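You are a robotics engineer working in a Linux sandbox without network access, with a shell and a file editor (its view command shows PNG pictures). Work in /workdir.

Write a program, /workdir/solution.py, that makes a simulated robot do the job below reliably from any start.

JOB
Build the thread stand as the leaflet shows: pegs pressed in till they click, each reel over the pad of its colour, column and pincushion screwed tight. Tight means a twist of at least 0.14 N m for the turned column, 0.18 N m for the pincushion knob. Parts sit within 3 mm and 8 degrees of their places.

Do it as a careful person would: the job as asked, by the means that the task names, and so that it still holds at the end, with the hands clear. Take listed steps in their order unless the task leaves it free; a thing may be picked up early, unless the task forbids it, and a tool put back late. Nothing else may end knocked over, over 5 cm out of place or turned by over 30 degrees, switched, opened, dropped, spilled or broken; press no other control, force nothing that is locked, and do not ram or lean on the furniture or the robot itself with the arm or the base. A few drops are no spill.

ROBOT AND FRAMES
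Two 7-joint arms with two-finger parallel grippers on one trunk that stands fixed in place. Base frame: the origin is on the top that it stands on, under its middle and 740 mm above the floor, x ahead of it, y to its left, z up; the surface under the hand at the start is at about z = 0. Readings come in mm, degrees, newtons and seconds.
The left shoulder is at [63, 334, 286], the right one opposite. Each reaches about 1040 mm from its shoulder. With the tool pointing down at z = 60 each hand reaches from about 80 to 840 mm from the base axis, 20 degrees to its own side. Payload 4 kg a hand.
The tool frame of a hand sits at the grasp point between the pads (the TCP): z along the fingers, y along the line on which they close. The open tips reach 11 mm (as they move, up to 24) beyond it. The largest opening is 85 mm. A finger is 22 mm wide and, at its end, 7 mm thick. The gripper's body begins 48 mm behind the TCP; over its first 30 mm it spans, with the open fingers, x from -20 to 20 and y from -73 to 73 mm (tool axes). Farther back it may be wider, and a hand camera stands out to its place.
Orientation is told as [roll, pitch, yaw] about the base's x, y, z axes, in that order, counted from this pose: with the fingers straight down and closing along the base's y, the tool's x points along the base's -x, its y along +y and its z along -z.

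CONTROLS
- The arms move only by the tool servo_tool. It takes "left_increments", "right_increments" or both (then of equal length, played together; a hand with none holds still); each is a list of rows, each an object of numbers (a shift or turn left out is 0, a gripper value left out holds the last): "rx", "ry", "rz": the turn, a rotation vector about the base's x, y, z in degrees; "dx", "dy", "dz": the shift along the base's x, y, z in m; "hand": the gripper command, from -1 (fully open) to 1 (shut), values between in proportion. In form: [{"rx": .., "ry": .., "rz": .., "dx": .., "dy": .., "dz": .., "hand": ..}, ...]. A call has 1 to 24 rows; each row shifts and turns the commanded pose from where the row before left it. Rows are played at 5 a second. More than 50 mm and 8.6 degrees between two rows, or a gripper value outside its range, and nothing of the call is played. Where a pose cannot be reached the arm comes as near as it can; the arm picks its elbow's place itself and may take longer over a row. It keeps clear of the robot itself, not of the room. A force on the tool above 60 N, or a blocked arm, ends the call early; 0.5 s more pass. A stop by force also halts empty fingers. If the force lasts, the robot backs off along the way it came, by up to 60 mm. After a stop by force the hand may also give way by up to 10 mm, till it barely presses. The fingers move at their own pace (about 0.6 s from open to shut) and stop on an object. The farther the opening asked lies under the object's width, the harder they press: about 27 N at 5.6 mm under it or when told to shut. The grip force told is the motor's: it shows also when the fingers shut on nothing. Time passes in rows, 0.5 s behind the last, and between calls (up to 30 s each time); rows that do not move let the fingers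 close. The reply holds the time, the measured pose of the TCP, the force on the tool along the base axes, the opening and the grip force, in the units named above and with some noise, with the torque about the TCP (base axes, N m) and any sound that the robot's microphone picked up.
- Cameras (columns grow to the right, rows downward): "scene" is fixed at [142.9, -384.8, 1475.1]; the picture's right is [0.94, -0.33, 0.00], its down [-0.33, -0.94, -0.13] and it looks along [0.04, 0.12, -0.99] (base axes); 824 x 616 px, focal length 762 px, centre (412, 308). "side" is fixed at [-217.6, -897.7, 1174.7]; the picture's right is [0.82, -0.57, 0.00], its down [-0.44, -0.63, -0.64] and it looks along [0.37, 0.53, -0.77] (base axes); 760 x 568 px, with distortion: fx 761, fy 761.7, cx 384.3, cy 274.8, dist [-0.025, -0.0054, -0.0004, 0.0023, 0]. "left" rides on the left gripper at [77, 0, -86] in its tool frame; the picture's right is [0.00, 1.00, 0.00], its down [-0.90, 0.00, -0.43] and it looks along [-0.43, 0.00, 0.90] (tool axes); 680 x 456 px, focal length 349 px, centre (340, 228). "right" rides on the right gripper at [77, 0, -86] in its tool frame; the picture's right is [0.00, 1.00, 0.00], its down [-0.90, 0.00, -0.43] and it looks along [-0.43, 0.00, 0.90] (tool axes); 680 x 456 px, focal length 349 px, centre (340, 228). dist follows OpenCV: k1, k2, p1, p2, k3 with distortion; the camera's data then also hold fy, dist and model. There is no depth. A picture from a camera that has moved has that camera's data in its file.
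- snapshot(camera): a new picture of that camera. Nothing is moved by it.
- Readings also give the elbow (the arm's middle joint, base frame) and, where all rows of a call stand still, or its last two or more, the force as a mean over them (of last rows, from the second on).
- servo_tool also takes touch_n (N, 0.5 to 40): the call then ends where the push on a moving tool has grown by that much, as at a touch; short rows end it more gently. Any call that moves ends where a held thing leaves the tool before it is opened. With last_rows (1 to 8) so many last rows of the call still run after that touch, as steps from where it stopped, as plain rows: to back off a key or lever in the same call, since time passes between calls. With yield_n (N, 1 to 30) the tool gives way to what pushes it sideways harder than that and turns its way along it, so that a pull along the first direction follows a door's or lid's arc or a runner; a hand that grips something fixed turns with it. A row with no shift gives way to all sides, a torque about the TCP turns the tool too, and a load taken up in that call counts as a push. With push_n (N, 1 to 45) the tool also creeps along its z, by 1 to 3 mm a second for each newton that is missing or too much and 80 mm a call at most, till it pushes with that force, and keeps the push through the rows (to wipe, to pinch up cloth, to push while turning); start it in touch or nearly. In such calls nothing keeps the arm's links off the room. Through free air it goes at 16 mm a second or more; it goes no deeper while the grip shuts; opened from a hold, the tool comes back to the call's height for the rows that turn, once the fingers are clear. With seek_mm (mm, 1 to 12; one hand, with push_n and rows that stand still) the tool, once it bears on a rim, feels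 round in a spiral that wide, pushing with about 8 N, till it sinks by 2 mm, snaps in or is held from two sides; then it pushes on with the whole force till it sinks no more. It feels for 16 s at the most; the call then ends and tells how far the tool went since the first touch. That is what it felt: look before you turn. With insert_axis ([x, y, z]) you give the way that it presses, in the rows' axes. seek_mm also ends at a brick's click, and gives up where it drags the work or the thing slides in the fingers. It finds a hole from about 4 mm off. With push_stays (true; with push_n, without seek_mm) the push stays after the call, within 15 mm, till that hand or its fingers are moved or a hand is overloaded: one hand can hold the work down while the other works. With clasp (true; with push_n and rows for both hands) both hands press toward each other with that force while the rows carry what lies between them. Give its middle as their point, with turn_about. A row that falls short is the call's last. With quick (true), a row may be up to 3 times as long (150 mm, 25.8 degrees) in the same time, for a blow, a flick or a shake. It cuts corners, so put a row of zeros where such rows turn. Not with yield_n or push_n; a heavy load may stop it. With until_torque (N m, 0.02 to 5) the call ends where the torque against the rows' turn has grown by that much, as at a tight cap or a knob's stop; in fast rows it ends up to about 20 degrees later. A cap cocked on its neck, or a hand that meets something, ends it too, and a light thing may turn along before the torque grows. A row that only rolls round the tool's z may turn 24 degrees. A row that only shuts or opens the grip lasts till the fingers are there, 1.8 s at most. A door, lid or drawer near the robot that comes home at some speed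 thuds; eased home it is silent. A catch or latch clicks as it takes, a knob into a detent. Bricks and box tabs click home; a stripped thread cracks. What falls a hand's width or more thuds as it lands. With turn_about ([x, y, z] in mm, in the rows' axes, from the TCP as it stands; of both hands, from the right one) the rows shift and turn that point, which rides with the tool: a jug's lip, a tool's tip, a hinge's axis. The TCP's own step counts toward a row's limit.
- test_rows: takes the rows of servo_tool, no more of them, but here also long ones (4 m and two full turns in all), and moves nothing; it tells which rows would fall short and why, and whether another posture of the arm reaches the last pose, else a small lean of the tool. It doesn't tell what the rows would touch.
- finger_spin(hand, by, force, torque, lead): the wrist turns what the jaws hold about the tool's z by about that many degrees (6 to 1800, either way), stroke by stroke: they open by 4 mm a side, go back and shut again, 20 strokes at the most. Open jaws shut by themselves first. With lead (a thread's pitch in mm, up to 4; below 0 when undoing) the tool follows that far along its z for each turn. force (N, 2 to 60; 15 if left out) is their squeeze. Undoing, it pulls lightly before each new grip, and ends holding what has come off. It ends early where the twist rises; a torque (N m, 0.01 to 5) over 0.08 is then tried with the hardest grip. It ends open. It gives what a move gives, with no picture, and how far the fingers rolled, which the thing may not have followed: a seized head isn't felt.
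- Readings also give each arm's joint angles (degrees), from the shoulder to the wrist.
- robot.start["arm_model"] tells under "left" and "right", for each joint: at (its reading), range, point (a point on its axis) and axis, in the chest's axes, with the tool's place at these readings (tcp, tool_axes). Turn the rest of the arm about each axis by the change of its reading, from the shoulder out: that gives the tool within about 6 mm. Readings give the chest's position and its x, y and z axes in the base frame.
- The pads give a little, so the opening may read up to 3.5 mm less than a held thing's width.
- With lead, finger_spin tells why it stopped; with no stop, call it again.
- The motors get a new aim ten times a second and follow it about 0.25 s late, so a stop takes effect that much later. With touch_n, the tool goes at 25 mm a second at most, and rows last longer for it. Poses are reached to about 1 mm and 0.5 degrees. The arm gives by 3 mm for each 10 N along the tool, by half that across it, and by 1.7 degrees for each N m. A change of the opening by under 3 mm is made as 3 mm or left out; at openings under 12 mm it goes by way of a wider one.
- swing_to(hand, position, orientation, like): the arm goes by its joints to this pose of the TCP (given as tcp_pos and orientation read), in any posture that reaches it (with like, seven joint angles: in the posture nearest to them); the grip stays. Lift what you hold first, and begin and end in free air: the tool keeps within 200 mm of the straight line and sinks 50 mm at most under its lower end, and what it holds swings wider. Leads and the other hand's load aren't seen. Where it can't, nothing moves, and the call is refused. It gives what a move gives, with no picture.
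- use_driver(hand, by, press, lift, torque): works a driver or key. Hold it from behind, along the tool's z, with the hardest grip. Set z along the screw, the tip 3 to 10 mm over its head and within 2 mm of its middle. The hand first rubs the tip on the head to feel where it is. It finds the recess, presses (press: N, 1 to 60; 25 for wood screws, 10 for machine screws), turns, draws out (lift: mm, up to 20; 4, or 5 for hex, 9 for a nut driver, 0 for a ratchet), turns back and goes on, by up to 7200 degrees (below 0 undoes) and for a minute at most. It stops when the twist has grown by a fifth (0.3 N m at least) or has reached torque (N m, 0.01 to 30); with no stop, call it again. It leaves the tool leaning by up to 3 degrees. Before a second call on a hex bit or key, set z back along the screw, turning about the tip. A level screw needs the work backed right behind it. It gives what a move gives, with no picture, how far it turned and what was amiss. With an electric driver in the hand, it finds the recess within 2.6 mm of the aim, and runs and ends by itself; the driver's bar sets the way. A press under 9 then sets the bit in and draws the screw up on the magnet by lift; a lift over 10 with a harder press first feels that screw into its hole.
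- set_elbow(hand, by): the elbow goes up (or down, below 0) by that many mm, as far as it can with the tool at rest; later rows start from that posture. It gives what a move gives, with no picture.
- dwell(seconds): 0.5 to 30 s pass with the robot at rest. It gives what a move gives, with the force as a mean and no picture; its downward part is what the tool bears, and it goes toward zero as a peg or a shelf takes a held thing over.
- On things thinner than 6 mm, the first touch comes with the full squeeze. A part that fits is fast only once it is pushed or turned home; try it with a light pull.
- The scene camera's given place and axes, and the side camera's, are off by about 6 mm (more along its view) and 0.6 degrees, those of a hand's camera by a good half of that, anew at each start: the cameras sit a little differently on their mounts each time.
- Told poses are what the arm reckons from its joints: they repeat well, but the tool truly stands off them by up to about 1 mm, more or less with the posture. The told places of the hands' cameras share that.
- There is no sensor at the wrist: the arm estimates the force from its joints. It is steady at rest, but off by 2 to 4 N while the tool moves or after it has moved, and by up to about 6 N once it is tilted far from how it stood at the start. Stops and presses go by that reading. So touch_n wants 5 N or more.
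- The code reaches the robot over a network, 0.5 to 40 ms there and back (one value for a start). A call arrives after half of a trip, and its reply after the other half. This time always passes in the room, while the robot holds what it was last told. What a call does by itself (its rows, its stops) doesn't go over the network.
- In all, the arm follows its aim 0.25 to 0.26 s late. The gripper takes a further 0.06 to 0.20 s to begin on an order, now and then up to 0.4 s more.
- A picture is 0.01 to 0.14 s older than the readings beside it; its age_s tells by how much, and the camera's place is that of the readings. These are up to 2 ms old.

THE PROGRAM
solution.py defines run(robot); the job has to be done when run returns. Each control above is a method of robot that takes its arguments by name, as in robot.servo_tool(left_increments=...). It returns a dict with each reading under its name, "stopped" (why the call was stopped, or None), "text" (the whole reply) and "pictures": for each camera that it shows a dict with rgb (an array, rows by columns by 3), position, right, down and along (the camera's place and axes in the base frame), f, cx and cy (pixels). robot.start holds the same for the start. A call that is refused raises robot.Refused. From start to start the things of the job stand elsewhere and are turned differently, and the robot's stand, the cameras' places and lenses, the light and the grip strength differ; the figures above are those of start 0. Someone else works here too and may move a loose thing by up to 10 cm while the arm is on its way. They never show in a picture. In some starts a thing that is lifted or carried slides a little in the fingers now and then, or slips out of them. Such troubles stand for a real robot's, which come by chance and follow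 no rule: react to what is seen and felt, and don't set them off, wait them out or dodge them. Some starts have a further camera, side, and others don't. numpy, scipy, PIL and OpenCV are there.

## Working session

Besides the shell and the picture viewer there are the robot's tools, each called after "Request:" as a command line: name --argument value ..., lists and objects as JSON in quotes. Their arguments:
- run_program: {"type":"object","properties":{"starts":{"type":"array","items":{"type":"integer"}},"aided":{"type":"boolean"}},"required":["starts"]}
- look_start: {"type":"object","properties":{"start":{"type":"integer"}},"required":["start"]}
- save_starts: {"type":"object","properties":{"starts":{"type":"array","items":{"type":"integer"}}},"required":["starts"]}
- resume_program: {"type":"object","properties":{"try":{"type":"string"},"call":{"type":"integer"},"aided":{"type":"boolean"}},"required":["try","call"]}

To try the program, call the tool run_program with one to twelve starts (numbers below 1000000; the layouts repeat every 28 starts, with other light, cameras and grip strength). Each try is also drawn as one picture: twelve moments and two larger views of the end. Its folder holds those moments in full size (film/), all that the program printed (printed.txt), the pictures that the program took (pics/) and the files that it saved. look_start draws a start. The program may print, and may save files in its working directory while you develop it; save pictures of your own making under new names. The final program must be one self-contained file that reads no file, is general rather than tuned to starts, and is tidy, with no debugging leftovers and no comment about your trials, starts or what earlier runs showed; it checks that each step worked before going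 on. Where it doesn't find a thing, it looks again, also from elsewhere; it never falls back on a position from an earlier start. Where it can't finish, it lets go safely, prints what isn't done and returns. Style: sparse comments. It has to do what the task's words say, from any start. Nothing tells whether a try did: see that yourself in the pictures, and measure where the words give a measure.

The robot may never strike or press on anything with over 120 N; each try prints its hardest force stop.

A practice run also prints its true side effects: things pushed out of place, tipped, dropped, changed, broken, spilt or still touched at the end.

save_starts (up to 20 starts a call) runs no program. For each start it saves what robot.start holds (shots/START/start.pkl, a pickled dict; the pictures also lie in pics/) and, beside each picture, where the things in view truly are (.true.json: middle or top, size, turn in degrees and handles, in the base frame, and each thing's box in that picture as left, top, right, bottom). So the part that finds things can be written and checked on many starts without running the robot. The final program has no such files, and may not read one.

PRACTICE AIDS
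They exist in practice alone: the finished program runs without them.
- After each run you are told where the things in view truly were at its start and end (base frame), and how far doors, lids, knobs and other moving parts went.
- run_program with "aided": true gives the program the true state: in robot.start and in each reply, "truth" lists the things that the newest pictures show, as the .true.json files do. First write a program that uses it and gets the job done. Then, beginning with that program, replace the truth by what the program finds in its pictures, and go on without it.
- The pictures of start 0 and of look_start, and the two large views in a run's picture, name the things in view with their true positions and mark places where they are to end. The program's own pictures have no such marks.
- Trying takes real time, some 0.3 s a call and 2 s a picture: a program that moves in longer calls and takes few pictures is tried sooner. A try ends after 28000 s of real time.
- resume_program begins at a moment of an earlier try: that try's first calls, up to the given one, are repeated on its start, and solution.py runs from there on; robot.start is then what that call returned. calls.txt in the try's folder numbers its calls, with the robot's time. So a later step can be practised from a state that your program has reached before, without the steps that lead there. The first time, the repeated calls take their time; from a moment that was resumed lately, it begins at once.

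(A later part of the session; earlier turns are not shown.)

```bash
cd /workdir; ls; ls dev runs; wc -l dev/*.py
```

```text
dev
my
pics
runs
shots
solution.py
start0
dev:
base0.py
e1.py
e2.py
e3.py
e4.py
e5.py
meas.py
mont.py
ortho.py
p1_geom.py
p3_arm.py
p4_plan.py
pr.sh
t_plan.py
truthlib.py

runs:
003_start9
004_start9
005_start9
006_start9
007_start9
   84 dev/base0.py
   25 dev/e1.py
   32 dev/e2.py
   20 dev/e3.py
   42 dev/e4.py
   17 dev/e5.py
   20 dev/meas.py
   14 dev/mont.py
   18 dev/ortho.py
  174 dev/p1_geom.py
  191 dev/p3_arm.py
  179 dev/p4_plan.py
   23 dev/t_plan.py
   43 dev/truthlib.py
  882 total
```

```bash
cd /workdir/dev; cat p1_geom.py p3_arm.py
```

```text
"""Builds the thread stand: five pegs, five reels, the column, the pin dish and the pincushion knob.

Lengths are in mm, angles in degrees. Every part is a solid of revolution, placed by the middle of its
underside (base) and its axis. A pose of a hand is a pair (TCP position, matrix of the tool's axes).
"""
import itertools

import cv2
import numpy as np
from scipy import ndimage
from scipy.optimize import least_squares
from scipy.spatial.transform import Rotation

UP = np.array([0.0, 0.0, 1.0])
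LEVEL = np.diag([-1.0, 1.0, -1.0])
DOWNWARD = np.diag([1.0, -1.0, -1.0])

COLOURS = ('red', 'yellow', 'green', 'blue', 'white')
BOARD_TOP = 8.0
FOOT_RADIUS, FOOT_TOP, STUD_TOP = 78.0, 22.0, 35.0
PAD_CIRCLE, PAD_TOP = 57.0, 32.0
PITCH = 1.25


class Trouble(Exception):
    """A step did not work, but may on another attempt."""


class GiveUp(Exception):
    """The job cannot be finished."""


def unit(v):
    return v / np.linalg.norm(v, axis=-1, keepdims=True)


def about(axis, degrees):
    return Rotation.from_rotvec(np.multiply.outer(degrees, axis), degrees=True).as_matrix()


def rotvec(R):
    return Rotation.from_matrix(R).as_rotvec(degrees=True)


def angle(a, b):
    return np.degrees(np.arccos(np.clip(np.dot(a, b), -1, 1)))


def wrap(degrees):
    return (degrees + 180) % 360 - 180


def heading(v):
    return np.degrees(np.arctan2(v[..., 1], v[..., 0]))


def flat(degrees):
    a = np.radians(degrees)
    return np.stack([np.cos(a), np.sin(a), np.zeros_like(a)], -1)


def gap(a, b):
    return np.linalg.norm((np.asarray(a) - b)[..., :2], axis=-1)


def frame(axis):
    """Axes whose z is the given one and whose y is level."""
    y = np.cross(UP, axis)
    y = unit(y) if np.linalg.norm(y) > 1e-6 else np.array([0.0, 1.0, 0.0])
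    return np.column_stack([np.cross(y, axis), y, axis])


def align(a, b):
    """The smallest turn that takes direction a to direction b."""
    n = np.cross(a, b)
    return about(unit(n), angle(a, b)) if np.linalg.norm(n) > 1e-9 else np.eye(3)


class Shape:
    """Outline: (radius, height, material up to the next corner), from the underside out, up and in."""

    def __init__(self, outline, seat=None, width=None, leans=(0,)):
        self.corners = np.array([c[:2] for c in outline], float)
        self.materials = [c[2] for c in outline[:-1]]
        self.radius, self.height = self.corners.max(0)
        self.seat, self.width, self.leans = seat, width, leans
        self.cloud = self.surface(7.0)[0]

    def surface(self, step):
        """Points, normals, areas and face numbers, about a step apart."""
        out = []
        for i, (a, b) in enumerate(zip(self.corners, self.corners[1:])):
            length = np.linalg.norm(b - a)
            rings = int(np.ceil(length / step))
            out_r, out_z = (b - a)[::-1] * [1, -1] / length
            for k in range(rings):
                r, z = a + (b - a) * (k + 0.5) / rings
                n = max(6, int(2 * np.pi * r / step))
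                ring = flat((np.arange(n) + k % 2 / 2) * 360 / n)
                out.append((ring * r + UP * z, ring * out_r + UP * out_z,
                            np.full(n, 2 * np.pi * r * length / rings / n), np.full(n, i)))
        return [np.concatenate(column) for column in zip(*out)]


def reel_shape(colour):
    return Shape([(0, 0, 'hole'), (5, 0, 'wood'), (16, 0, 'wood'), (16, 5, 'wood'), (15, 5, colour), (15, 41, 'wood'),
                  (16, 41, 'wood'), (16, 46, 'wood'), (5, 46, 'hole'), (0, 46, None)],
                 seat=32, width=32, leans=(0, 10, 20, 30, 45, 60))


PEG = Shape([(0, 0, 'wood'), (3.2, 0, 'wood'), (4, 0.8, 'wood'), (4, 67.2, 'wood'), (3.2, 68, 'wood'), (0, 68, None)],
            seat=54, width=8, leans=(0, 10, 20, 30, 40))
SOCKET = Shape([(0, 0, 'wood'), (9.5, 0, 'wood'), (9.5, 16, 'wood'), (5, 16, 'hole'), (0, 16, None)])
COLUMN = Shape([(0, 0, 'dark'), (12, 0, 'dark'), (12, 17, 'dark'), (8.5, 22, 'dark'), (8.5, 44, 'dark'),
                (12.3, 52, 'dark'), (12.3, 85, 'dark'), (3.8, 85, 'steel'), (3.8, 109, 'steel'), (0, 109, None)],
               seat=72, width=24.7, leans=(0, 10, 20, 30))
DISH = Shape([(0, 0, 'hole'), (4.5, 0, 'brass'), (48, 0, 'brass'), (48, 9, 'brass'), (45, 9, 'brass'), (45, 3, 'brass'),
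              (11.5, 3, 'brass'), (11.5, 16, 'brass'), (4.5, 16, 'hole'), (0, 16, None)],
             seat=12, width=23, leans=(0, 8, 15))
KNOB = Shape([(0, 0, 'dark'), (14, 0, 'dark'), (14, 12, 'dark'), (17, 12, 'dark'), (17, 20, 'red'), (23, 33, 'red'),
              (18.5, 45, 'red'), (0, 50, None)], seat=35, width=46, leans=(0, 10, 20))
DISC = Shape([(0, 0, 'dark'), (FOOT_RADIUS, 0, 'dark'), (FOOT_RADIUS, FOOT_TOP, 'dark'), (3.8, FOOT_TOP, 'steel'),
              (3.8, STUD_TOP, 'steel'), (0, STUD_TOP, None)])
REELS = {c: reel_shape(c) for c in COLOURS}
PADS = {c: Shape([(0, 0, c), (20, 0, c), (20, 10, c), (4.3, 10, 'hole'), (0, 10, None)]) for c in COLOURS}


class Thing:
    def __init__(self, name, shape, base, axis=UP):
        self.name, self.shape = name, shape
        self.base, self.axis = np.array(base, float), np.array(axis, float)

    def at(self, base, axis=None):
        return Thing(self.name, self.shape, base, self.axis if axis is None else axis)

    def carried(self, pose):
        return self.at(pose[0] + pose[1] @ self.base, pose[1] @ self.axis)

    def relative(self, pose):
        return self.at((self.base - pose[0]) @ pose[1], self.axis @ pose[1])

    def flipped(self):
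        return self.at(self.top, -self.axis)

    @property
    def top(self):
        return self.base + self.axis * self.shape.height

    @property
    def middle(self):
        return self.base + self.axis * self.shape.height / 2

    @property
    def tilt(self):
        return angle(self.axis, UP)

    def cloud(self):
        return self.base + self.shape.cloud @ frame(self.axis).T


class Foot:
    """The foot's middle on the table, its turn, and the pads' colours going round."""

    def __init__(self, base, turn, order):
        self.base, self.turn, self.order = np.array(base, float), turn, tuple(order)

    def place(self, colour=None):
        if colour is None:
            return self.base.copy()
        return self.base + PAD_CIRCLE * flat(self.turn + 72.0 * self.order.index(colour))

    def pieces(self):
        pads = [Thing(c + ' pad', PADS[c], self.place(c) + UP * FOOT_TOP) for c in self.order]
        return [Thing('foot', DISC, self.base)] + pads


# ---------------------------------------------------------------- arms

UPPER_ARM, FOREARM, WRIST = 420.8, 314.3, 309.5
JAW_SPAN = 85.0


def tip_reach(opening):
    """How far the fingertips lie beyond the TCP."""
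    return np.sqrt(57.0 ** 2 - (opening / 2 - 5.5) ** 2) - 33.0


def hand_boxes(opening, closing_to=None):
    """Low and high corners, in tool axes with y mirrored, of the room that fingers, body and camera take."""
    closing_to = opening if closing_to is None else closing_to
    inner, outer, tip, back = closing_to / 2, opening / 2, tip_reach(closing_to), tip_reach(opening)
    boxes = np.array([[-11, inner, back - 18, 11, outer + 8, tip],
                      [-12, inner, back - 40, 12, outer + 16, back - 18],
                      [-20, inner, -50, 20, outer + 31, back - 40],
                      [-20, 0, -78, 20, max(outer + 31, 60), -48],
                      [-44, 0, -130, 44, 62, -78],
                      [-47, 0, -350, 47, 47, -130],
                      [30, 0, -122, 105, 25, -66],
                      [30, 0, -205, 85, 50, -140]], float)
    return boxes[:, :3], boxes[:, 3:]


def box_corners(boxes):
    low, high = boxes
    picks = np.array(list(itertools.product((0, 1), repeat=3)))
    low = low * [1, 0, 1] - high * [0, 1, 0]
    return low[:, None] + picks * (high - low)[:, None]


def box_distance(points, boxes):
    """Distance of points in tool axes to each box."""
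    q = np.concatenate([points[:, :1], np.abs(points[:, 1:2]), points[:, 2:]], 1)[:, None]
    return np.linalg.norm(np.maximum(np.maximum(boxes[0] - q, q - boxes[1]), 0), axis=2)


def tube(a, b, radius, step=18.0):
    a, b = np.array(a, float), np.array(b, float)
    ring = flat(np.linspace(0, 360, int(6.3 * radius / step), endpoint=False)) @ frame(unit(b - a)).T * radius
    line = np.linspace(a, b, int(np.linalg.norm(b - a) / step) + 2)
    return (line[:, None] + ring).reshape(-1, 3)


class Link:
    """The robot's calls, with its newest readings and what it has heard."""

    def __init__(self, robot):
        self.robot, self.now, self.sounds = robot, dict(robot.start), []

    def call(self, name, **arguments):
        reply = getattr(self.robot, name)(**arguments)
        self.now.update(reply)
        self.sounds += [line for line in reply['text'].splitlines() if line.startswith('heard')]
        return reply


class Arm:
    def __init__(self, link, name):
        self.link, self.name = link, name
        self.side = 1 if name == 'left' else -1
        chest = np.array(link.now['chest position'])
        self.shoulder = np.append(link.now['arm_model'][name]['point'][0][:2], 0) + chest
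        self.aim = self.pose
        self.opening = self.read('width')
        self.held = None
        self.parked = False

    def read(self, what):
        return np.array(self.link.now[f'{self.name}_{what}'], float)

    @property
    def pose(self):
        return self.read('tcp_pos'), Rotation.from_euler('xyz', self.read('orientation'), degrees=True).as_matrix() @ LEVEL

    def posture(self, p, R):
        """Joint angles with the elbow straight up, and where the elbow and wrist then lie."""
        wrist = p - WRIST * R[..., 2]
        w = wrist - self.shoulder
        r, d = np.hypot(w[..., 0], w[..., 1]), np.linalg.norm(w, axis=-1)
        bend = 180 - np.degrees(np.arccos(np.clip((UPPER_ARM ** 2 + FOREARM ** 2 - d ** 2) / (2 * UPPER_ARM * FOREARM), -1, 1)))
        lean = np.degrees(np.arctan2(r, w[..., 2]) - np.arccos(np.clip((UPPER_ARM ** 2 + d ** 2 - FOREARM ** 2) / (2 * UPPER_ARM * d), -1, 1)))
        turn, y = about(UP, heading(w)), np.array([0.0, 1.0, 0.0])
        M = np.swapaxes(turn @ about(y, lean + bend), -1, -2) @ R
        q5, q7 = heading(M[..., 2]), wrap(np.degrees(np.arctan2(M[..., 2, 1], -M[..., 2, 0])) - 180)
        q6 = np.degrees(np.arccos(np.clip(M[..., 2, 2], -1, 1)))
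        s = self.side
        joints = np.stack([-s * heading(w), lean, 0 * lean, bend, s * q5, q6, s * q7], -1)
        return joints, self.shoulder + UPPER_ARM * (turn @ about(y, lean))[..., 2], wrist

    def strain(self, p, R):
        """A cost that grows toward the joints' limits and is infinite beyond them."""
        q, _, wrist = self.posture(p, R)
        slack = np.stack([140 - abs(q[..., 0]), q[..., 1] + 25, 143 - q[..., 3], q[..., 3] - 18, 110 - abs(q[..., 4]),
                          q[..., 5] - 10, 113 - q[..., 5], 165 - abs(q[..., 6]), gap(wrist, self.shoulder) / 4 - 25], -1)
        scale = np.array([20, 10, 5, 10, 30, 8, 8, 25, 10])
        return np.where(slack.min(-1) > 0, np.exp(-np.maximum(slack, 0) / scale).sum(-1), np.inf)

    def arc(self, a, b):
        """Poses from a to b along which the wrist goes round the shoulder and no joint winds up."""
        def describe(p, R):
            w = p - WRIST * R[:, 2] - self.shoulder
            local = about(UP, -heading(w)) @ R
            tilt = align(-UP, local[:, 2])
            return np.array([np.hypot(*w[:2]), heading(w), p[2], *rotvec(tilt)[:2], heading((tilt.T @ local)[:, 0])])

        def build(v):
            R = about(UP, v[1]) @ Rotation.from_rotvec([v[3], v[4], 0], degrees=True).as_matrix() @ about(UP, v[5]) @ DOWNWARD
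            p = self.shoulder + v[0] * flat(v[1]) + WRIST * R[:, 2]
            return np.array([p[0], p[1], v[2]]), R

        start, end = describe(*a), describe(*b)
        fine = [build(v) for v in np.linspace(start, end, 9)]
        n = max(max(np.linalg.norm(q[0] - p[0]) / 45, np.linalg.norm(rotvec(q[1] @ p[1].T)) / 8) for p, q in zip(fine, fine[1:]))
        return [build(v) for v in np.linspace(start, end, int(np.ceil(8 * n)) + 1)[1:]]

    @staticmethod
    def line(a, b, step=45.0, turn=8.0):
        shift, spin = b[0] - a[0], rotvec(b[1] @ a[1].T)
        n = int(np.ceil(max(np.linalg.norm(shift) / step, np.linalg.norm(spin) / turn, 1e-6)))
        return [(a[0] + shift * k / n, Rotation.from_rotvec(spin * k / n, degrees=True).as_matrix() @ a[1]) for k in range(1, n + 1)]

    def rows(self, poses):
        return [dict(zip(('dx', 'dy', 'dz', 'rx', 'ry', 'rz'), map(float, [*(b[0] - a[0]) / 1000, *rotvec(b[1] @ a[1].T)])))
                for a, b in zip([self.aim] + poses, poses)]

    def can_follow(self, poses):
        keys = [poses[i] for i in np.unique(np.linspace(0, len(poses) - 1, 24).round().astype(int))]
        try:
            return 'fall short' not in self.link.call('test_rows', **{self.name + '_increments': self.rows(keys)})['text']
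        except self.link.robot.Refused:
            return False

    def follow(self, poses, opening=None, **options):
        """Plays the poses; returns why it stopped early, or None."""
        self.parked = False
        for i in range(0, len(poses), 24):
            rows = self.rows(poses[i:i + 24])
            if opening is not None:
                self.opening = opening
                rows[0]['hand'] = float(np.clip(1 - 2 * opening / JAW_SPAN, -1, 1))
            stopped = self.link.call('servo_tool', **{self.name + '_increments': rows}, **options)['stopped']
            self.aim = self.pose if stopped or 'push_n' in options else poses[i:i + 24][-1]
            if stopped:
                return stopped
        return None

    def travel(self, poses, opening=None):
        """Goes through free air and comes to rest."""
        stopped = self.follow(poses + poses[-1:], opening)
        if stopped:
            raise Trouble(f'the {self.name} arm was stopped: {stopped}')
        miss = np.linalg.norm(self.pose[0] - poses[-1][0])
        if miss > 2.5 or np.linalg.norm(rotvec(self.pose[1] @ poses[-1][1].T)) > 1.5:
            self.aim = self.pose
            if miss > 25 or self.follow(self.line(self.aim, poses[-1]) + poses[-1:]) or np.linalg.norm(self.pose[0] - poses[-1][0]) > 4:
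                self.aim = self.pose
                raise Trouble(f'the {self.name} arm fell short')

    def shifted(self, by):
        return self.aim[0] + by, self.aim[1]

    def settle(self, pose, point, within=0.3):
        """Trims the aim until a point fixed in the tool is measured to lie where it would at the pose."""
        for _ in range(3):
            p, R = self.pose
            miss = pose[0] + pose[1] @ point - p - R @ point
            if np.linalg.norm(miss * [1, 1, 0.4]) < within:
                return
            self.follow([self.shifted(np.clip(miss, -6, 6))])

    def jaws(self, opening):
        self.follow([self.aim], opening)
        for _ in range(2):
            if abs(self.read('width') - opening) < 2.5 or (opening == 0 and self.read('grasp_force') > 12):
                break
            self.follow([self.aim] * 2)
        return float(self.read('width'))

    def swing(self, pose):
        """Takes the pose with the elbow up, whatever the posture was."""
        self.link.call('swing_to', hand=self.name, position=pose[0].tolist(), like=self.posture(*pose)[0].tolist(),
                       orientation=Rotation.from_matrix(pose[1] @ LEVEL).as_euler('xyz', degrees=True).tolist())
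        self.aim = pose if np.linalg.norm(self.pose[0] - pose[0]) < 2.5 else self.pose

    def elbow_astray(self):
        return np.linalg.norm(self.read('elbow') - self.posture(*self.pose)[1])
```

```bash
cd /workdir/dev; cat p4_plan.py truthlib.py t_plan.py
```

```text
# ---------------------------------------------------------------- planning

SPINS = np.arange(0.0, 360.0, 15.0)
LEAFLET_SLOPE = 0.5


class Room:
    """What the hands have to keep clear of."""

    def __init__(self, ground, arms):
        self.ground = ground
        posts = [tube(a.shoulder * [1, 1, 0], a.shoulder + UP * 50, 56) for a in arms]
        plate = np.mgrid[-110:76:15.4, -30:31:15, 85:131:15].reshape(3, -1).T
        self.robot = np.concatenate(posts + [tube([0, 0, 0], [0, 0, 85], 48), plate, tube([0, 0, 130], [-150, 0, 800], 24)])
        self.things = np.zeros((0, 3))

    def furnish(self, things):
        self.things = np.concatenate([t.cloud() for t in things])

    def clearance(self, pose, opening, closing_to=None, held=None):
        """The least room that the hand, and what it holds, has left after the margins."""
        p, R = pose
        boxes = hand_boxes(opening, closing_to)
        corners = p + box_corners(boxes) @ R.T
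        rest = corners[1:].reshape(-1, 3)
        tips = p + np.mgrid[-11:12:11, -1:2:2, 0:1].reshape(3, -1).T @ np.diag([1, boxes[1][0, 1], 0]) @ R.T + boxes[1][0, 2] * R[:, 2]
        room = [10 * (tips[:, 2] - self.ground.height(tips) - 0.8).min() + 2, rest[:, 2].min() - BOARD_TOP - 2,
                self.inside(corners.reshape(-1, 3))]
        for cloud, margin in ((self.things, np.array([2.5, 3, 4, 5, 6, 8, 7, 8])), (self.robot, 10)):
            local = (cloud - p) @ R
            local = local[(abs(local[:, :2]) < 140).all(1) & (local[:, 2] < 60)]
            if len(local):
                room.append((box_distance(local, boxes) - margin).min())
        if held is not None:
            load = held.carried(pose)
            local = (np.concatenate([self.things, self.robot]) - load.middle) @ frame(load.axis)
            out = np.maximum([np.hypot(*local[:, :2].T) - load.shape.radius, abs(local[:, 2]) - load.shape.height / 2], 0)
            room += [np.hypot(*out).min() - 8, load.cloud()[:, 2].min() - BOARD_TOP - 6]
        return min(room)

    def inside(self, points, radius=0.0):
        """The least distance to the side walls and the leaflet's slope."""
        g = self.ground
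        far = g.far + LEAFLET_SLOPE * np.minimum(points[..., 2], 300) - points[..., 0]
        return min(far.min(), points[..., 1].min() - g.right - 10, g.left - 10 - points[..., 1].max()) - radius

    def fits(self, arm, poses):
        """Whether the joints allow the poses, one after the other, with the links inside the room."""
        p, R = (np.array(column) for column in zip(*poses))
        q, elbow, wrist = arm.posture(p, R)
        return (np.isfinite(arm.strain(p, R)).all() and (abs(np.diff(q, axis=0)) < 60).all()
                and self.inside(np.stack([elbow, wrist]), 45) > 0)

    def route(self, arm, a, b, opening, held=None):
        """Up, across at the lowest height that is free, and down; None if there is no way."""
        first = max(a[0][2], b[0][2])
        for height in np.arange(first, max(first + 1, 380), 25):
            above = [(np.append(pose[0][:2], height), pose[1]) for pose in (a, b)]
            across = arm.arc(*above)
            poses = arm.line(a, above[0]) + across + arm.line(above[1], b)
            inner = [pose for pose in across if min(gap(pose[0], a[0]), gap(pose[0], b[0])) > 15]
            if (all(self.clearance(pose, opening, held=held) > 8 for pose in inner)
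                    and all(self.clearance(pose, opening, held=held) > 0 for pose in across) and self.fits(arm, poses[1:] or poses)):
                return poses
        return None

    def shaft(self, arm, pose, way, length, opening, closing_to=None):
        """The clearance along a straight approach that ends at the pose; below zero if it is not free."""
        poses = [(pose[0] + way * s, pose[1]) for s in np.linspace(0, length, int(length / 22) + 2)]
        room = self.clearance(pose, opening, closing_to)
        if room < 0 or not self.fits(arm, poses):
            return -1.0
        return min([room] + [self.clearance(q, opening) for q in poses[1:]])


class Grasp:
    """A way to take a part: the turn about its axis, and the tool's lean from that axis toward the camera's side."""

    def __init__(self, arm, spin, lean, flip=False):
        self.arm, self.spin, self.lean, self.flip = arm, spin, lean, flip
        self.axes = None

    def orient(self, thing):
        """The part as this grasp takes it; a reel is the same either way up."""
        if self.axes is None:
            return thing.flipped() if self.flip else thing
        return thing.flipped() if thing.axis @ self.axes[:, 2] < 0 and thing.shape in REELS.values() else thing

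    def pose(self, thing, ground):
        thing = self.orient(thing)
        shape = thing.shape
        if self.axes is None:
            self.axes = frame(thing.axis) @ about(UP, self.spin)
        R = align(self.axes[:, 2], thing.axis) @ self.axes @ about(np.array([0.0, 1.0, 0.0]), -self.lean) @ DOWNWARD
        p = thing.base + thing.axis * shape.seat - R[:, 2] * (tip_reach(shape.width) - 12)
        spread = np.linspace(shape.width / 2, self.opening(shape) / 2 + 8, 3)
        tips = p + np.array([[x, s * y, tip_reach(shape.width)] for x in (-11, 11) for s in (-1, 1) for y in spread]) @ R.T
        back = (ground.height(tips) + 1.0 - tips[:, 2]).max() / max(-R[2, 2], 0.3)
        if shape is DISH:
            back = max(back, (4.5 - (tips - thing.base) @ thing.axis).max())
        self.bite = 12 - max(back, 0) + 11 * np.sin(np.radians(min(abs(self.lean), 90 - abs(self.lean) if thing.tilt > 50 else 90)))
        return p - R[:, 2] * max(back, 0), R

    @staticmethod
    def opening(shape):
        return shape.width + (22 if shape is KNOB else 18)

    @staticmethod
    def way(pose):
        """The direction from which the open fingers come: from above, along their faces."""
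        y = pose[1][:, 1]
        return unit(UP - y * y[2])


def rise(thing):
    """How far above its grasp the hand looks at a part, and lifts it to."""
    return 75.0 if thing.shape in (PEG, COLUMN) else 65.0


def set_down(held, base, spin, axis=UP):
    """The pose that puts the held part on the base point, with the hand turned by spin about the part."""
    R = frame(axis) @ about(UP, spin) @ DOWNWARD @ align(held.axis, -UP)
    return base - R @ held.base, R


class Planner:
    def __init__(self, room, arms):
        self.room, self.arms = room, arms

    def grasps(self, thing, leans):
        """Free grasps with their poses, the easiest first."""
        found = []
        flips = (False, True) if thing.shape in REELS.values() and thing.tilt > 50 else (False,)
        spins = (0.0, 180.0) if thing.tilt > 50 else SPINS
        for arm, flip, lean, spin in itertools.product(self.arms, flips, leans, spins):
            grasp = Grasp(arm, spin, lean, flip)
            pose = grasp.pose(thing, self.room.ground)
            cost = float(arm.strain(*pose)) + abs(lean) / 25 + angle(-pose[1][:, 2], UP) / 100 + 0.5 * arm.parked
            cost += abs(arm.posture(*pose)[0][6]) / 300
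            if np.isfinite(cost) and pose[1][2, 2] < -0.4 and grasp.bite > min(thing.shape.width / 3, 6):
                found.append((cost, grasp, pose))
        found.sort(key=lambda entry: entry[0])
        for cost, grasp, pose in found:
            room = self.room.shaft(grasp.arm, pose, Grasp.way(pose), rise(thing), Grasp.opening(thing.shape), thing.shape.width)
            if room >= 0:
                yield cost + np.exp(-room / 4), grasp, pose

    def placings(self, arm, held, base, approach, axis=UP, spins=SPINS, wind=None):
        """Free poses that put the held part at the base point, the easiest first."""
        found = []
        for spin in spins:
            pose = set_down(held, base, spin, axis)
            roll = arm.side * arm.posture(*pose)[0][6]
            cost = float(arm.strain(*pose)) + (abs(roll) / 300 if wind is None else abs(roll - wind) / 60)
            if np.isfinite(cost):
                room = self.room.shaft(arm, pose, UP, approach, held.shape.width + 12, held.shape.width)
                if room >= 0:
                    found.append((cost + np.exp(-room / 4), spin, pose))
        return sorted(found, key=lambda entry: entry[0])

    def transfers(self, thing, targets, leans, most=14):
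        """Grasps paired with the best placing on one of the targets (base, approach, axis, wind), the cheapest first."""
        found, known, counts = [], {}, {}
        for cost, grasp, pose in self.grasps(thing, leans):
            key = grasp.arm.name, grasp.lean, grasp.flip
            held = grasp.orient(thing).relative(pose)
            counts[key] = counts.get(key, 0) + 1
            if key not in known:
                known[key] = [(option, target) for target in targets
                              for option in self.placings(grasp.arm, held, target[0], target[1], target[2], wind=target[3])[:4]]
            if known[key] and counts[key] <= 4:
                turns = [option[0] + np.linalg.norm(rotvec(option[2][1] @ pose[1].T)) / 300 for option, _ in known[key]]
                option, target = known[key][int(np.argmin(turns))]
                found.append((cost + min(turns), grasp, target, option[1]))
                if len(found) >= most:
                    break
        return sorted(found, key=lambda entry: entry[0])
import json
def load_truth(s):
    th={}
    for k in (s%28,s%28+28):
      for c in ['scene','right','left','side']:
        try: d=json.load(open(f'/workdir/shots/{k}/pics/000_{c}.true.json'))
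        except Exception: continue
        for t in d['things']:
            key=(t['name'],round(t['centre'][1]/10) if 'peg' in t['name'] else 0)
            if k==s or key not in th: th[key]=t
    return list(th.values())
def truth_thing(t, hint=None):
    n=t['name']
    if 'peg' in n: name,shape='peg',PEG
    elif 'cotton reel' in n: c=n.split()[0]; name,shape=c+' reel',REELS[c]
    elif 'column' in n: name,shape='column',COLUMN
    elif 'dish' in n: name,shape='dish',DISH
    elif 'knob' in n: name,shape='knob',KNOB
    else: return None
    c=np.array(t['centre'],float); tilt=t['tilt']
    if tilt>50: axis=flat(t['yaw']+0.)
    elif tilt>3 and hint is not None: axis=UP*np.cos(np.radians(tilt))+hint(c)*np.sin(np.radians(tilt))
    else: axis=UP; c[2]=t['foot_top_z'][0]+shape.height/2
    return Thing(name,shape,c-axis*shape.height/2,axis)
def truth_foot(t):
    return Foot([t['centre'][0],t['centre'][1],0],t['yaw']-90.,COLOURS)
class TruthGround:
    def __init__(s,bx,by):
        s.b=[(bx,by),(bx,by+530)]; s.far=bx+130; s.right=by-370; s.left=by+930
    def height(s,p):
        return np.max([8.*((abs(p[...,0]-x)<133)&(abs(p[...,1]-y)<138)) for x,y in s.b],0)
    def hint(s,c):
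        x,y=min(s.b,key=lambda b:abs(b[1]-c[1])); d=c[:2]-[x,y]; i=int(np.argmax(abs(d)-[130,135])); v=np.zeros(3); v[i]=np.sign(d[i]); return v
    def spots(s):
        g=np.mgrid[120:s.far-50:25,s.right+100:s.left-100:25,0:1].reshape(3,-1).T.astype(float)
        return g[np.all([(abs(g[:,0]-x)>165)|(abs(g[:,1]-y)>170) for x,y in s.b],0)]
def truth_world(T):
    col=[t for t in T if 'column' in t['name']][0]['centre']
    ground=TruthGround(col[0]+30,col[1]-100)
    foot=truth_foot([t for t in T if 'foot' in t['name']][0])
    loose=[x for x in (truth_thing(t,ground.hint) for t in T if 'peg' not in t['name']) if x]
    loose+=[Thing('peg',PEG,[col[0]-75,col[1]-50*i,8]) for i in range(5)]
    return foot,loose,ground
import json,pickle,time,sys
exec(open('p1_geom.py').read()+open('p3_arm.py').read()+open('p4_plan.py').read())
np.set_printoptions(precision=1,suppress=True,linewidth=200)
exec(open('truthlib.py').read())
class R: pass
for s in (map(int,sys.argv[1:]) if sys.argv[1:] else range(28)):
    r=R(); r.start=pickle.load(open(f'../shots/{s}/start.pkl','rb')); L=Link(r); arms=[Arm(L,'left'),Arm(L,'right')]
    T=load_truth(s); foot,loose,ground=truth_world(T)
    room=Room(ground,arms); pl=Planner(room,arms)
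    fixed=[Thing('socket',SOCKET,t.base) for t in loose if t.shape is PEG]
    steps=[('peg',c,22,25) for c in COLOURS]+[(c+' reel',c,32,70) for c in COLOURS]+[('column',None,22,25),('dish',None,107,35),('knob',None,123,20)]
    out=[];t0=time.time()
    for name,c,z,app in steps:
        th=[t for t in loose if t.name==name][0]; loose.remove(th)
        room.furnish(foot.pieces()+fixed+loose)
        leans=sorted({s*l for l in th.shape.leans for s in(1,-1)}) if name!='knob' else [0]
        tr=pl.transfers(th,[(foot.place(c)+UP*z,app,UP,None)],leans)
        if tr: out.append(f"{name.replace(' reel','')}{'*' if th.tilt>50 else ''}:{tr[0][1].arm.name[0]}{tr[0][1].lean}")
        else:
            g=[(g.arm.name[0],g.lean) for _,g,_ in pl.grasps(th,leans+([90,-90] if th.tilt>50 else []))]
            out.append(f"{name}{'*' if th.tilt>50 else ''}:NONE{sorted(set(g))}")
        fixed.append(th.at(foot.place(c)+UP*z,UP))
    print(s,' '.join(out),'%.0fs'%(time.time()-t0),flush=True)
```

```bash
cd /workdir/dev; cat base0.py e2.py e3.py e4.py e5.py mont.py ortho.py pr.sh; ls ../runs/*
```

```text
import pickle
import numpy as np
import cv2
from scipy.spatial.transform import Rotation as Rot
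np.set_printoptions(precision=2, suppress=True, linewidth=200)
R0 = np.diag([-1.0, 1.0, -1.0])
def rot(ax, d):
    return Rot.from_euler(ax, d, degrees=True).as_matrix()
def pose_R(yaw, pitch=0.0):
    return rot('z', yaw) @ rot('y', pitch) @ R0
def rpy(R):
    return [float(v) for v in Rot.from_matrix(R @ R0).as_euler('xyz', degrees=True)]
class X:
    def __init__(s, robot):
        s.r = robot; s.last = robot.start; s.cmd = {h: (s.p(h), s.R(h)) for h in ('left', 'right')}
    def sync(s, h): s.cmd[h] = s.p(h), s.R(h)
    def upd(s, o):
        s.last = {**s.last, **o}; return o
    def p(s, h): return np.array(s.last[h + '_tcp_pos'], float)
    def R(s, h): return rot('xyz', s.last[h + '_orientation']) @ R0
    def rows(s, h, p, R, step=45., ang=8., hand=None):
        d = np.array(p, float) - s.cmd[h][0]
        w = Rot.from_matrix(R @ s.cmd[h][1].T).as_rotvec(degrees=True)
        n = int(max(1, np.ceil(np.linalg.norm(d) / step), np.ceil(np.linalg.norm(w) / ang)))
        r = dict(dx=d[0] / n / 1e3, dy=d[1] / n / 1e3, dz=d[2] / n / 1e3, rx=w[0] / n, ry=w[1] / n, rz=w[2] / n)
        if hand is not None: r['hand'] = hand
        return [dict(r) for _ in range(n)]
    def servo(s, h, rows, **k):
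        for i in range(0, len(rows), 24):
            o = s.upd(s.r.servo_tool(**{h + '_increments': rows[i:i + 24]}, **k))
            p, R = s.cmd[h]
            for r in rows[i:i + 24]:
                p = p + 1e3 * np.array([r.get(a, 0) for a in ('dx', 'dy', 'dz')])
                R = Rot.from_rotvec([r.get(a, 0) for a in ('rx', 'ry', 'rz')], degrees=True).as_matrix() @ R
            s.cmd[h] = p, R
            if o['stopped'] or 'push_n' in k: s.sync(h)
            if o['stopped']: break
        return o
    def go(s, h, p, R=None, step=45., hand=None, **k):
        R = s.cmd[h][1] if R is None else R
        o = s.servo(h, s.rows(h, p, R, step, hand=hand), **k)
        s.say(h, 'go %s' % np.array(p), o)
        return o
    def say(s, h, tag, o):
        extra = [l for l in o['text'].split('\n') if not l.startswith(('left_', 'right_', 'chest', 'time_s')) and 'joints allow' not in l]
        L = s.last
        print(f"[{L['time_s']}] {h[0]} {tag} -> {L[h+'_tcp_pos']} {L[h+'_orientation']} F{L[h+'_ft_force']} T{L[h+'_torque']} w{L[h+'_width']} g{L[h+'_grasp_force']} q{L[h+'_joint angles']} {o['stopped']} {extra}")
    def swing(s, h, p, R, like=None):
        k = {} if like is None else dict(like=[float(v) for v in like])
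        try:
            o = s.upd(s.r.swing_to(hand=h, position=[float(v) for v in p], orientation=rpy(R), **k))
        except s.r.Refused as e:
            print('refused', p, e); return None
        s.cmd[h] = np.array(p, float), R; s.say(h, 'swing %s' % np.array(p), o); return o
    def snap(s, cam, name):
        o = s.upd(s.r.snapshot(camera=cam))
        pic = o['pictures'][cam]
        pickle.dump({k: v for k, v in o.items()}, open(name + '.pkl', 'wb'))
        cv2.imwrite(name + '.png', pic['rgb'][:, :, ::-1])
        return pic
    def look(s, h, tgt, dist, yaw, pitch, name):
        R = pose_R(yaw, pitch)
        c = np.array(tgt, float) - R @ np.array([-0.43, 0, 0.903]) * dist
        p = c - R @ np.array([77, 0, -86.5])
        s.go(h, p, R)
        return s.snap(h, name)
def truth(o):
    T = {}
    for t in o['truth']['things'] if isinstance(o['truth'], dict) else o['truth']:
        T.setdefault(t['name'], []).append(t)
    return T

def Rn(phi, tilt=0.0):
    return pose_R(phi - 180, tilt)
def cmd(w):
    return float(np.clip(1 - 2 * w / 85.0, -1, 1))
def grip(x, h, w):
    o = x.servo(h, [dict(hand=cmd(w))]); x.say(h, 'grip %s' % w, o); return o
def tell(x, *names):
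    o = x.upd(x.r.snapshot(camera='scene'))
    for t in o['truth']:
        if any(n in t['name'] for n in names): print('    ', t)
def call(x, h, name, **k):
    o = x.upd(getattr(x.r, name)(**k)); x.sync(h); x.say(h, name + str(k), o); return o
def Rn(phi, tilt=0.0):
    return pose_R(phi - 180, tilt)
def cmd(w):
    return float(np.clip(1 - 2 * w / 85.0, -1, 1))
def grip(x, h, w):
    o = x.servo(h, [dict(hand=cmd(w))]); x.say(h, 'grip %s' % w, o); return o
def run(robot):
    x = X(robot)
    x.swing('right', [300, -560, 350], Rn(-40))
    x.swing('left', [260, -150, 250], Rn(-20), like=[67, 30, 0, 80, 0, 70, -45])
    o = robot.test_rows(left_increments=[dict(dx=-.035, dy=-.08), dict(dz=-.18)]); print(o['text'])
    o = robot.test_rows(left_increments=[dict(dx=-.1, dy=-.18), dict(dz=-.18), dict(dx=-.1), dict(dy=-.3)]); print(o['text'])
    x.go('left', [225, -230, 150], Rn(-90), hand=cmd(40))
    x.snap('left', 'a_pre')
    x.go('left', [225, -230, 70], Rn(-90), step=25)
    x.go('left', [225, -230, 70], Rn(-90), step=25)
    x.snap('left', 'b_at')
    grip(x, 'left', 0)
    x.go('left', [225, -230, 140], Rn(-90), step=20)
    x.snap('left', 'c_held')
    t = np.radians(186); hole = np.array([297 + 56 * np.cos(t), -69 + 56 * np.sin(t)])
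    x.go('left', [*hole, 140], Rn(-90))
    x.go('left', [*hole, 102], Rn(-90), step=15)
    x.go('left', [*hole, 102], Rn(-90), step=15)
    x.snap('left', 'd_over')
    for i in range(16):
        o = x.servo('left', [dict(dz=-0.002), dict(), dict()]); x.say('left', 'push', o)
        if abs(x.last['left_ft_force'][2]) > 45: break
    o = x.upd(robot.snapshot(camera='left')); print([t for t in o['truth'] if 'peg' in t['name'] or 'foot' in t['name']])
    grip(x, 'left', 30)
    x.go('left', [*hole, 150], Rn(-90), step=15)
    x.snap('left', 'e_done')
def run(robot):
    x = X(robot); h = 'right'
    x.swing('left', [300, 330, 350], Rn(0), like=[0, 0, 0, 90, 0, 80, 0])
    x.swing(h, [300, -230, 200], Rn(30), like=[22, 0, 0, 110, 0, 70, 0])
    x.go(h, [300, -230, 150], hand=cmd(50))
    x.go(h, [300, -230, 92], step=20)
    grip(x, h, 0)
    x.go(h, [300, -230, 150], step=20)
    x.snap(h, 'a_col')
    x.go(h, [297, -69, 150], Rn(47))
    x.go(h, [297, -69, 124], step=15)
    x.snap(h, 'b_col')
    o = x.servo(h, [dict(dz=-0.002)] * 12, touch_n=6); x.say(h, 'touch', o)
    tell(x, 'column', 'foot')
    o = x.servo(h, [dict()] * 3, push_n=10, seek_mm=4); x.say(h, 'seek', o)
    tell(x, 'column', 'foot')
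    for i in range(4):
        o = call(x, h, 'finger_spin', hand=h, by=720, lead=1.25, torque=0.25)
        tell(x, 'column', 'foot')
    x.snap(h, 'c_col')
def run(robot):
    x = X(robot); h = 'right'
    call(x, h, 'dwell', seconds=1)
    o = x.servo(h, [dict(rz=24)] * 4); x.say(h, 'back', o)
    grip(x, h, 0)
    call(x, h, 'dwell', seconds=1)
    for i in range(14):
        o = x.servo(h, [dict(rz=-3), dict(), dict(), dict()]); x.say(h, 'turn', o)
        if i % 2: tell(x, 'column', 'foot')
    grip(x, h, 40)
    call(x, h, 'dwell', seconds=1)
    tell(x, 'column', 'foot')
    x.go(h, [297, -69, 200], Rn(47))
    x.go(h, [315, -408, 200], Rn(-17), hand=cmd(45))
    x.go(h, [315, -408, 80])
    x.go(h, [315, -408, 36], step=15)
    x.snap(h, 'a_dish')
    grip(x, h, 0)
    x.go(h, [315, -408, 180])
    x.snap(h, 'b_dish')
    x.go(h, [296.5, -69.5, 180], Rn(47))
    x.go(h, [296.5, -69.5, 163], step=10)
    x.snap(h, 'c_dish')
    o = x.servo(h, [dict(dz=-0.002)] * 20, touch_n=8); x.say(h, 'touch', o)
    tell(x, 'dish', 'column', 'foot')
    grip(x, h, 45)
    x.go(h, [296.5, -69.5, 200])
    x.go(h, [373, -274, 200], Rn(10), hand=cmd(70))
    x.go(h, [373, -274, 56], step=25)
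    x.snap(h, 'a_knob')
    grip(x, h, 0)
    x.go(h, [373, -274, 200])
    x.go(h, [296.5, -69.5, 200], Rn(47))
    x.go(h, [296.5, -69.5, 185], step=10)
    x.snap(h, 'b_knob')
    o = x.servo(h, [dict(dz=-0.002)] * 10, touch_n=6); x.say(h, 'touch', o)
    tell(x, 'dish', 'knob', 'foot')
    for i in range(4):
        o = call(x, h, 'finger_spin', hand=h, by=720, lead=1.25, torque=0.3)
        tell(x, 'knob', 'foot')
        if o['stopped']: break
    x.snap(h, 'c_knob')
def run(robot):
    x = X(robot); h = 'right'
    o = x.servo(h, [dict(rz=24)] * 3); x.say(h, 'back', o)
    grip(x, h, 0)
    call(x, h, 'dwell', seconds=1)
    for i in range(24):
        o = x.servo(h, [dict(rz=-2), dict(), dict(), dict()]); x.say(h, 'turn', o)
        if i % 4 == 3: tell(x, 'knob', 'foot')
    grip(x, h, 70)
    call(x, h, 'dwell', seconds=1)
    grip(x, h, 0)
    for i in range(8):
        o = x.servo(h, [dict(rz=-4), dict(rz=-4), dict(), dict()], push_n=12); x.say(h, 'turn+push', o)
        if i % 2: tell(x, 'knob', 'foot')
    grip(x, h, 70)
    call(x, h, 'dwell', seconds=1)
    tell(x, 'knob', 'foot', 'column')
import sys,cv2,numpy as np
out,cols,w=sys.argv[1],int(sys.argv[2]),int(sys.argv[3])
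ims=[]
for f in sys.argv[4:]:
    r=f.endswith(':r'); f=f[:-2] if r else f
    im=cv2.imread(f)
    if r: im=cv2.rotate(im,cv2.ROTATE_180)
    h=int(round(im.shape[0]*w/im.shape[1]))
    im=cv2.resize(im,(w,h),interpolation=cv2.INTER_AREA if w<im.shape[1] else cv2.INTER_CUBIC)
    cv2.putText(im,f.split('/')[-1][:-4],(5,18),0,0.55,(0,255,255),1); ims.append(im)
H=max(i.shape[0] for i in ims)
ims=[np.pad(i,((0,H-i.shape[0]),(0,0),(0,0))) for i in ims]
while len(ims)%cols: ims.append(np.zeros_like(ims[0]))
cv2.imwrite(out,np.vstack([np.hstack(ims[i:i+cols]) for i in range(0,len(ims),cols)]))
import pickle,cv2,numpy as np
def proj(p,P):
    Q=P-p['position']; Z=Q@p['along']; x=Q@p['right']/Z; y=Q@p['down']/Z
    d=p.get('dist')
    if d is not None:
        r2=x*x+y*y; k=1+d[0]*r2+d[1]*r2*r2+d[4]*r2**3
        x,y=x*k+2*d[2]*x*y+d[3]*(r2+2*x*x),y*k+d[2]*(r2+2*y*y)+2*d[3]*x*y
    return x*p['f']+p['cx']-.5,y*p.get('fy',p['f'])+p['cy']-.5
def ortho(p,z=0,s=.5,xr=(-250,800),yr=(-1000,1100)):
    X,Y=np.meshgrid(np.arange(xr[1],xr[0],-1/s),np.arange(yr[1],yr[0],-1/s),indexing='ij')
    u,v=proj(p,np.dstack([X,Y,X*0+z]))
    im=cv2.remap(p['rgb'][:,:,::-1].copy(),u.astype('f4'),v.astype('f4'),cv2.INTER_LINEAR)
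    for x in range(-200,xr[1],100): cv2.putText(im,'-%d'%x if x>=0 else '-(%d)'%x,(0,int((xr[1]-x)*s)+4),0,.35,(0,255,255),1)
    for y in range(yr[0],yr[1],100): cv2.putText(im,'|%d'%y,(int((yr[1]-y)*s)-1,12),0,.35,(0,255,255),1)
    return im
if __name__=='__main__':
    ims=[ortho(pickle.load(open(f'shots/{s}/start.pkl','rb'))['pictures'][c],s=.45) for s,c in [(1,'scene'),(10,'scene'),(14,'scene'),(14,'side'),(6,'scene'),(24,'scene')]]
    cv2.imwrite('my/a.png',np.vstack([np.hstack(ims[i:i+2]) for i in (0,2,4)]))
#!/bin/bash
sed -e 's/ q\[[^]]*\]//' -e "s/'size': \[[^]]*\], //" -e "s/'//g" $1/printed.txt | cut -c1-${2:-250}
../runs/003_start9:
calls.txt
col_side.pkl
col_side.png
dish_side.pkl
dish_side.png
dish_top.pkl
dish_top.png
film
film.png
foot_side.pkl
foot_side.png
foot_top.pkl
foot_top.png
knob_side.pkl
knob_side.png
leaf.pkl
leaf.png
pegs_side.pkl
pegs_side.png
pics
printed.txt
reel_side.pkl
reel_side.png
reel_top.pkl
reel_top.png
solution.py

../runs/004_start9:
a_pre.pkl
a_pre.png
b_at.pkl
b_at.png
c_held.pkl
c_held.png
calls.txt
d_over.pkl
d_over.png
e_done.pkl
e_done.png
film
film.png
pics
printed.txt
solution.py

../runs/005_start9:
a_col.pkl
a_col.png
b_col.pkl
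b_col.png
c_col.pkl
c_col.png
calls.txt
film
film.png
pics
printed.txt
solution.py

../runs/006_start9:
a_dish.pkl
a_dish.png
a_knob.pkl
a_knob.png
b_dish.pkl
b_dish.png
b_knob.pkl
b_knob.png
c_dish.pkl
c_dish.png
c_knob.pkl
c_knob.png
calls.txt
film
film.png
pics
printed.txt
solution.py

../runs/007_start9:
calls.txt
film
film.png
pics
printed.txt
solution.py
```

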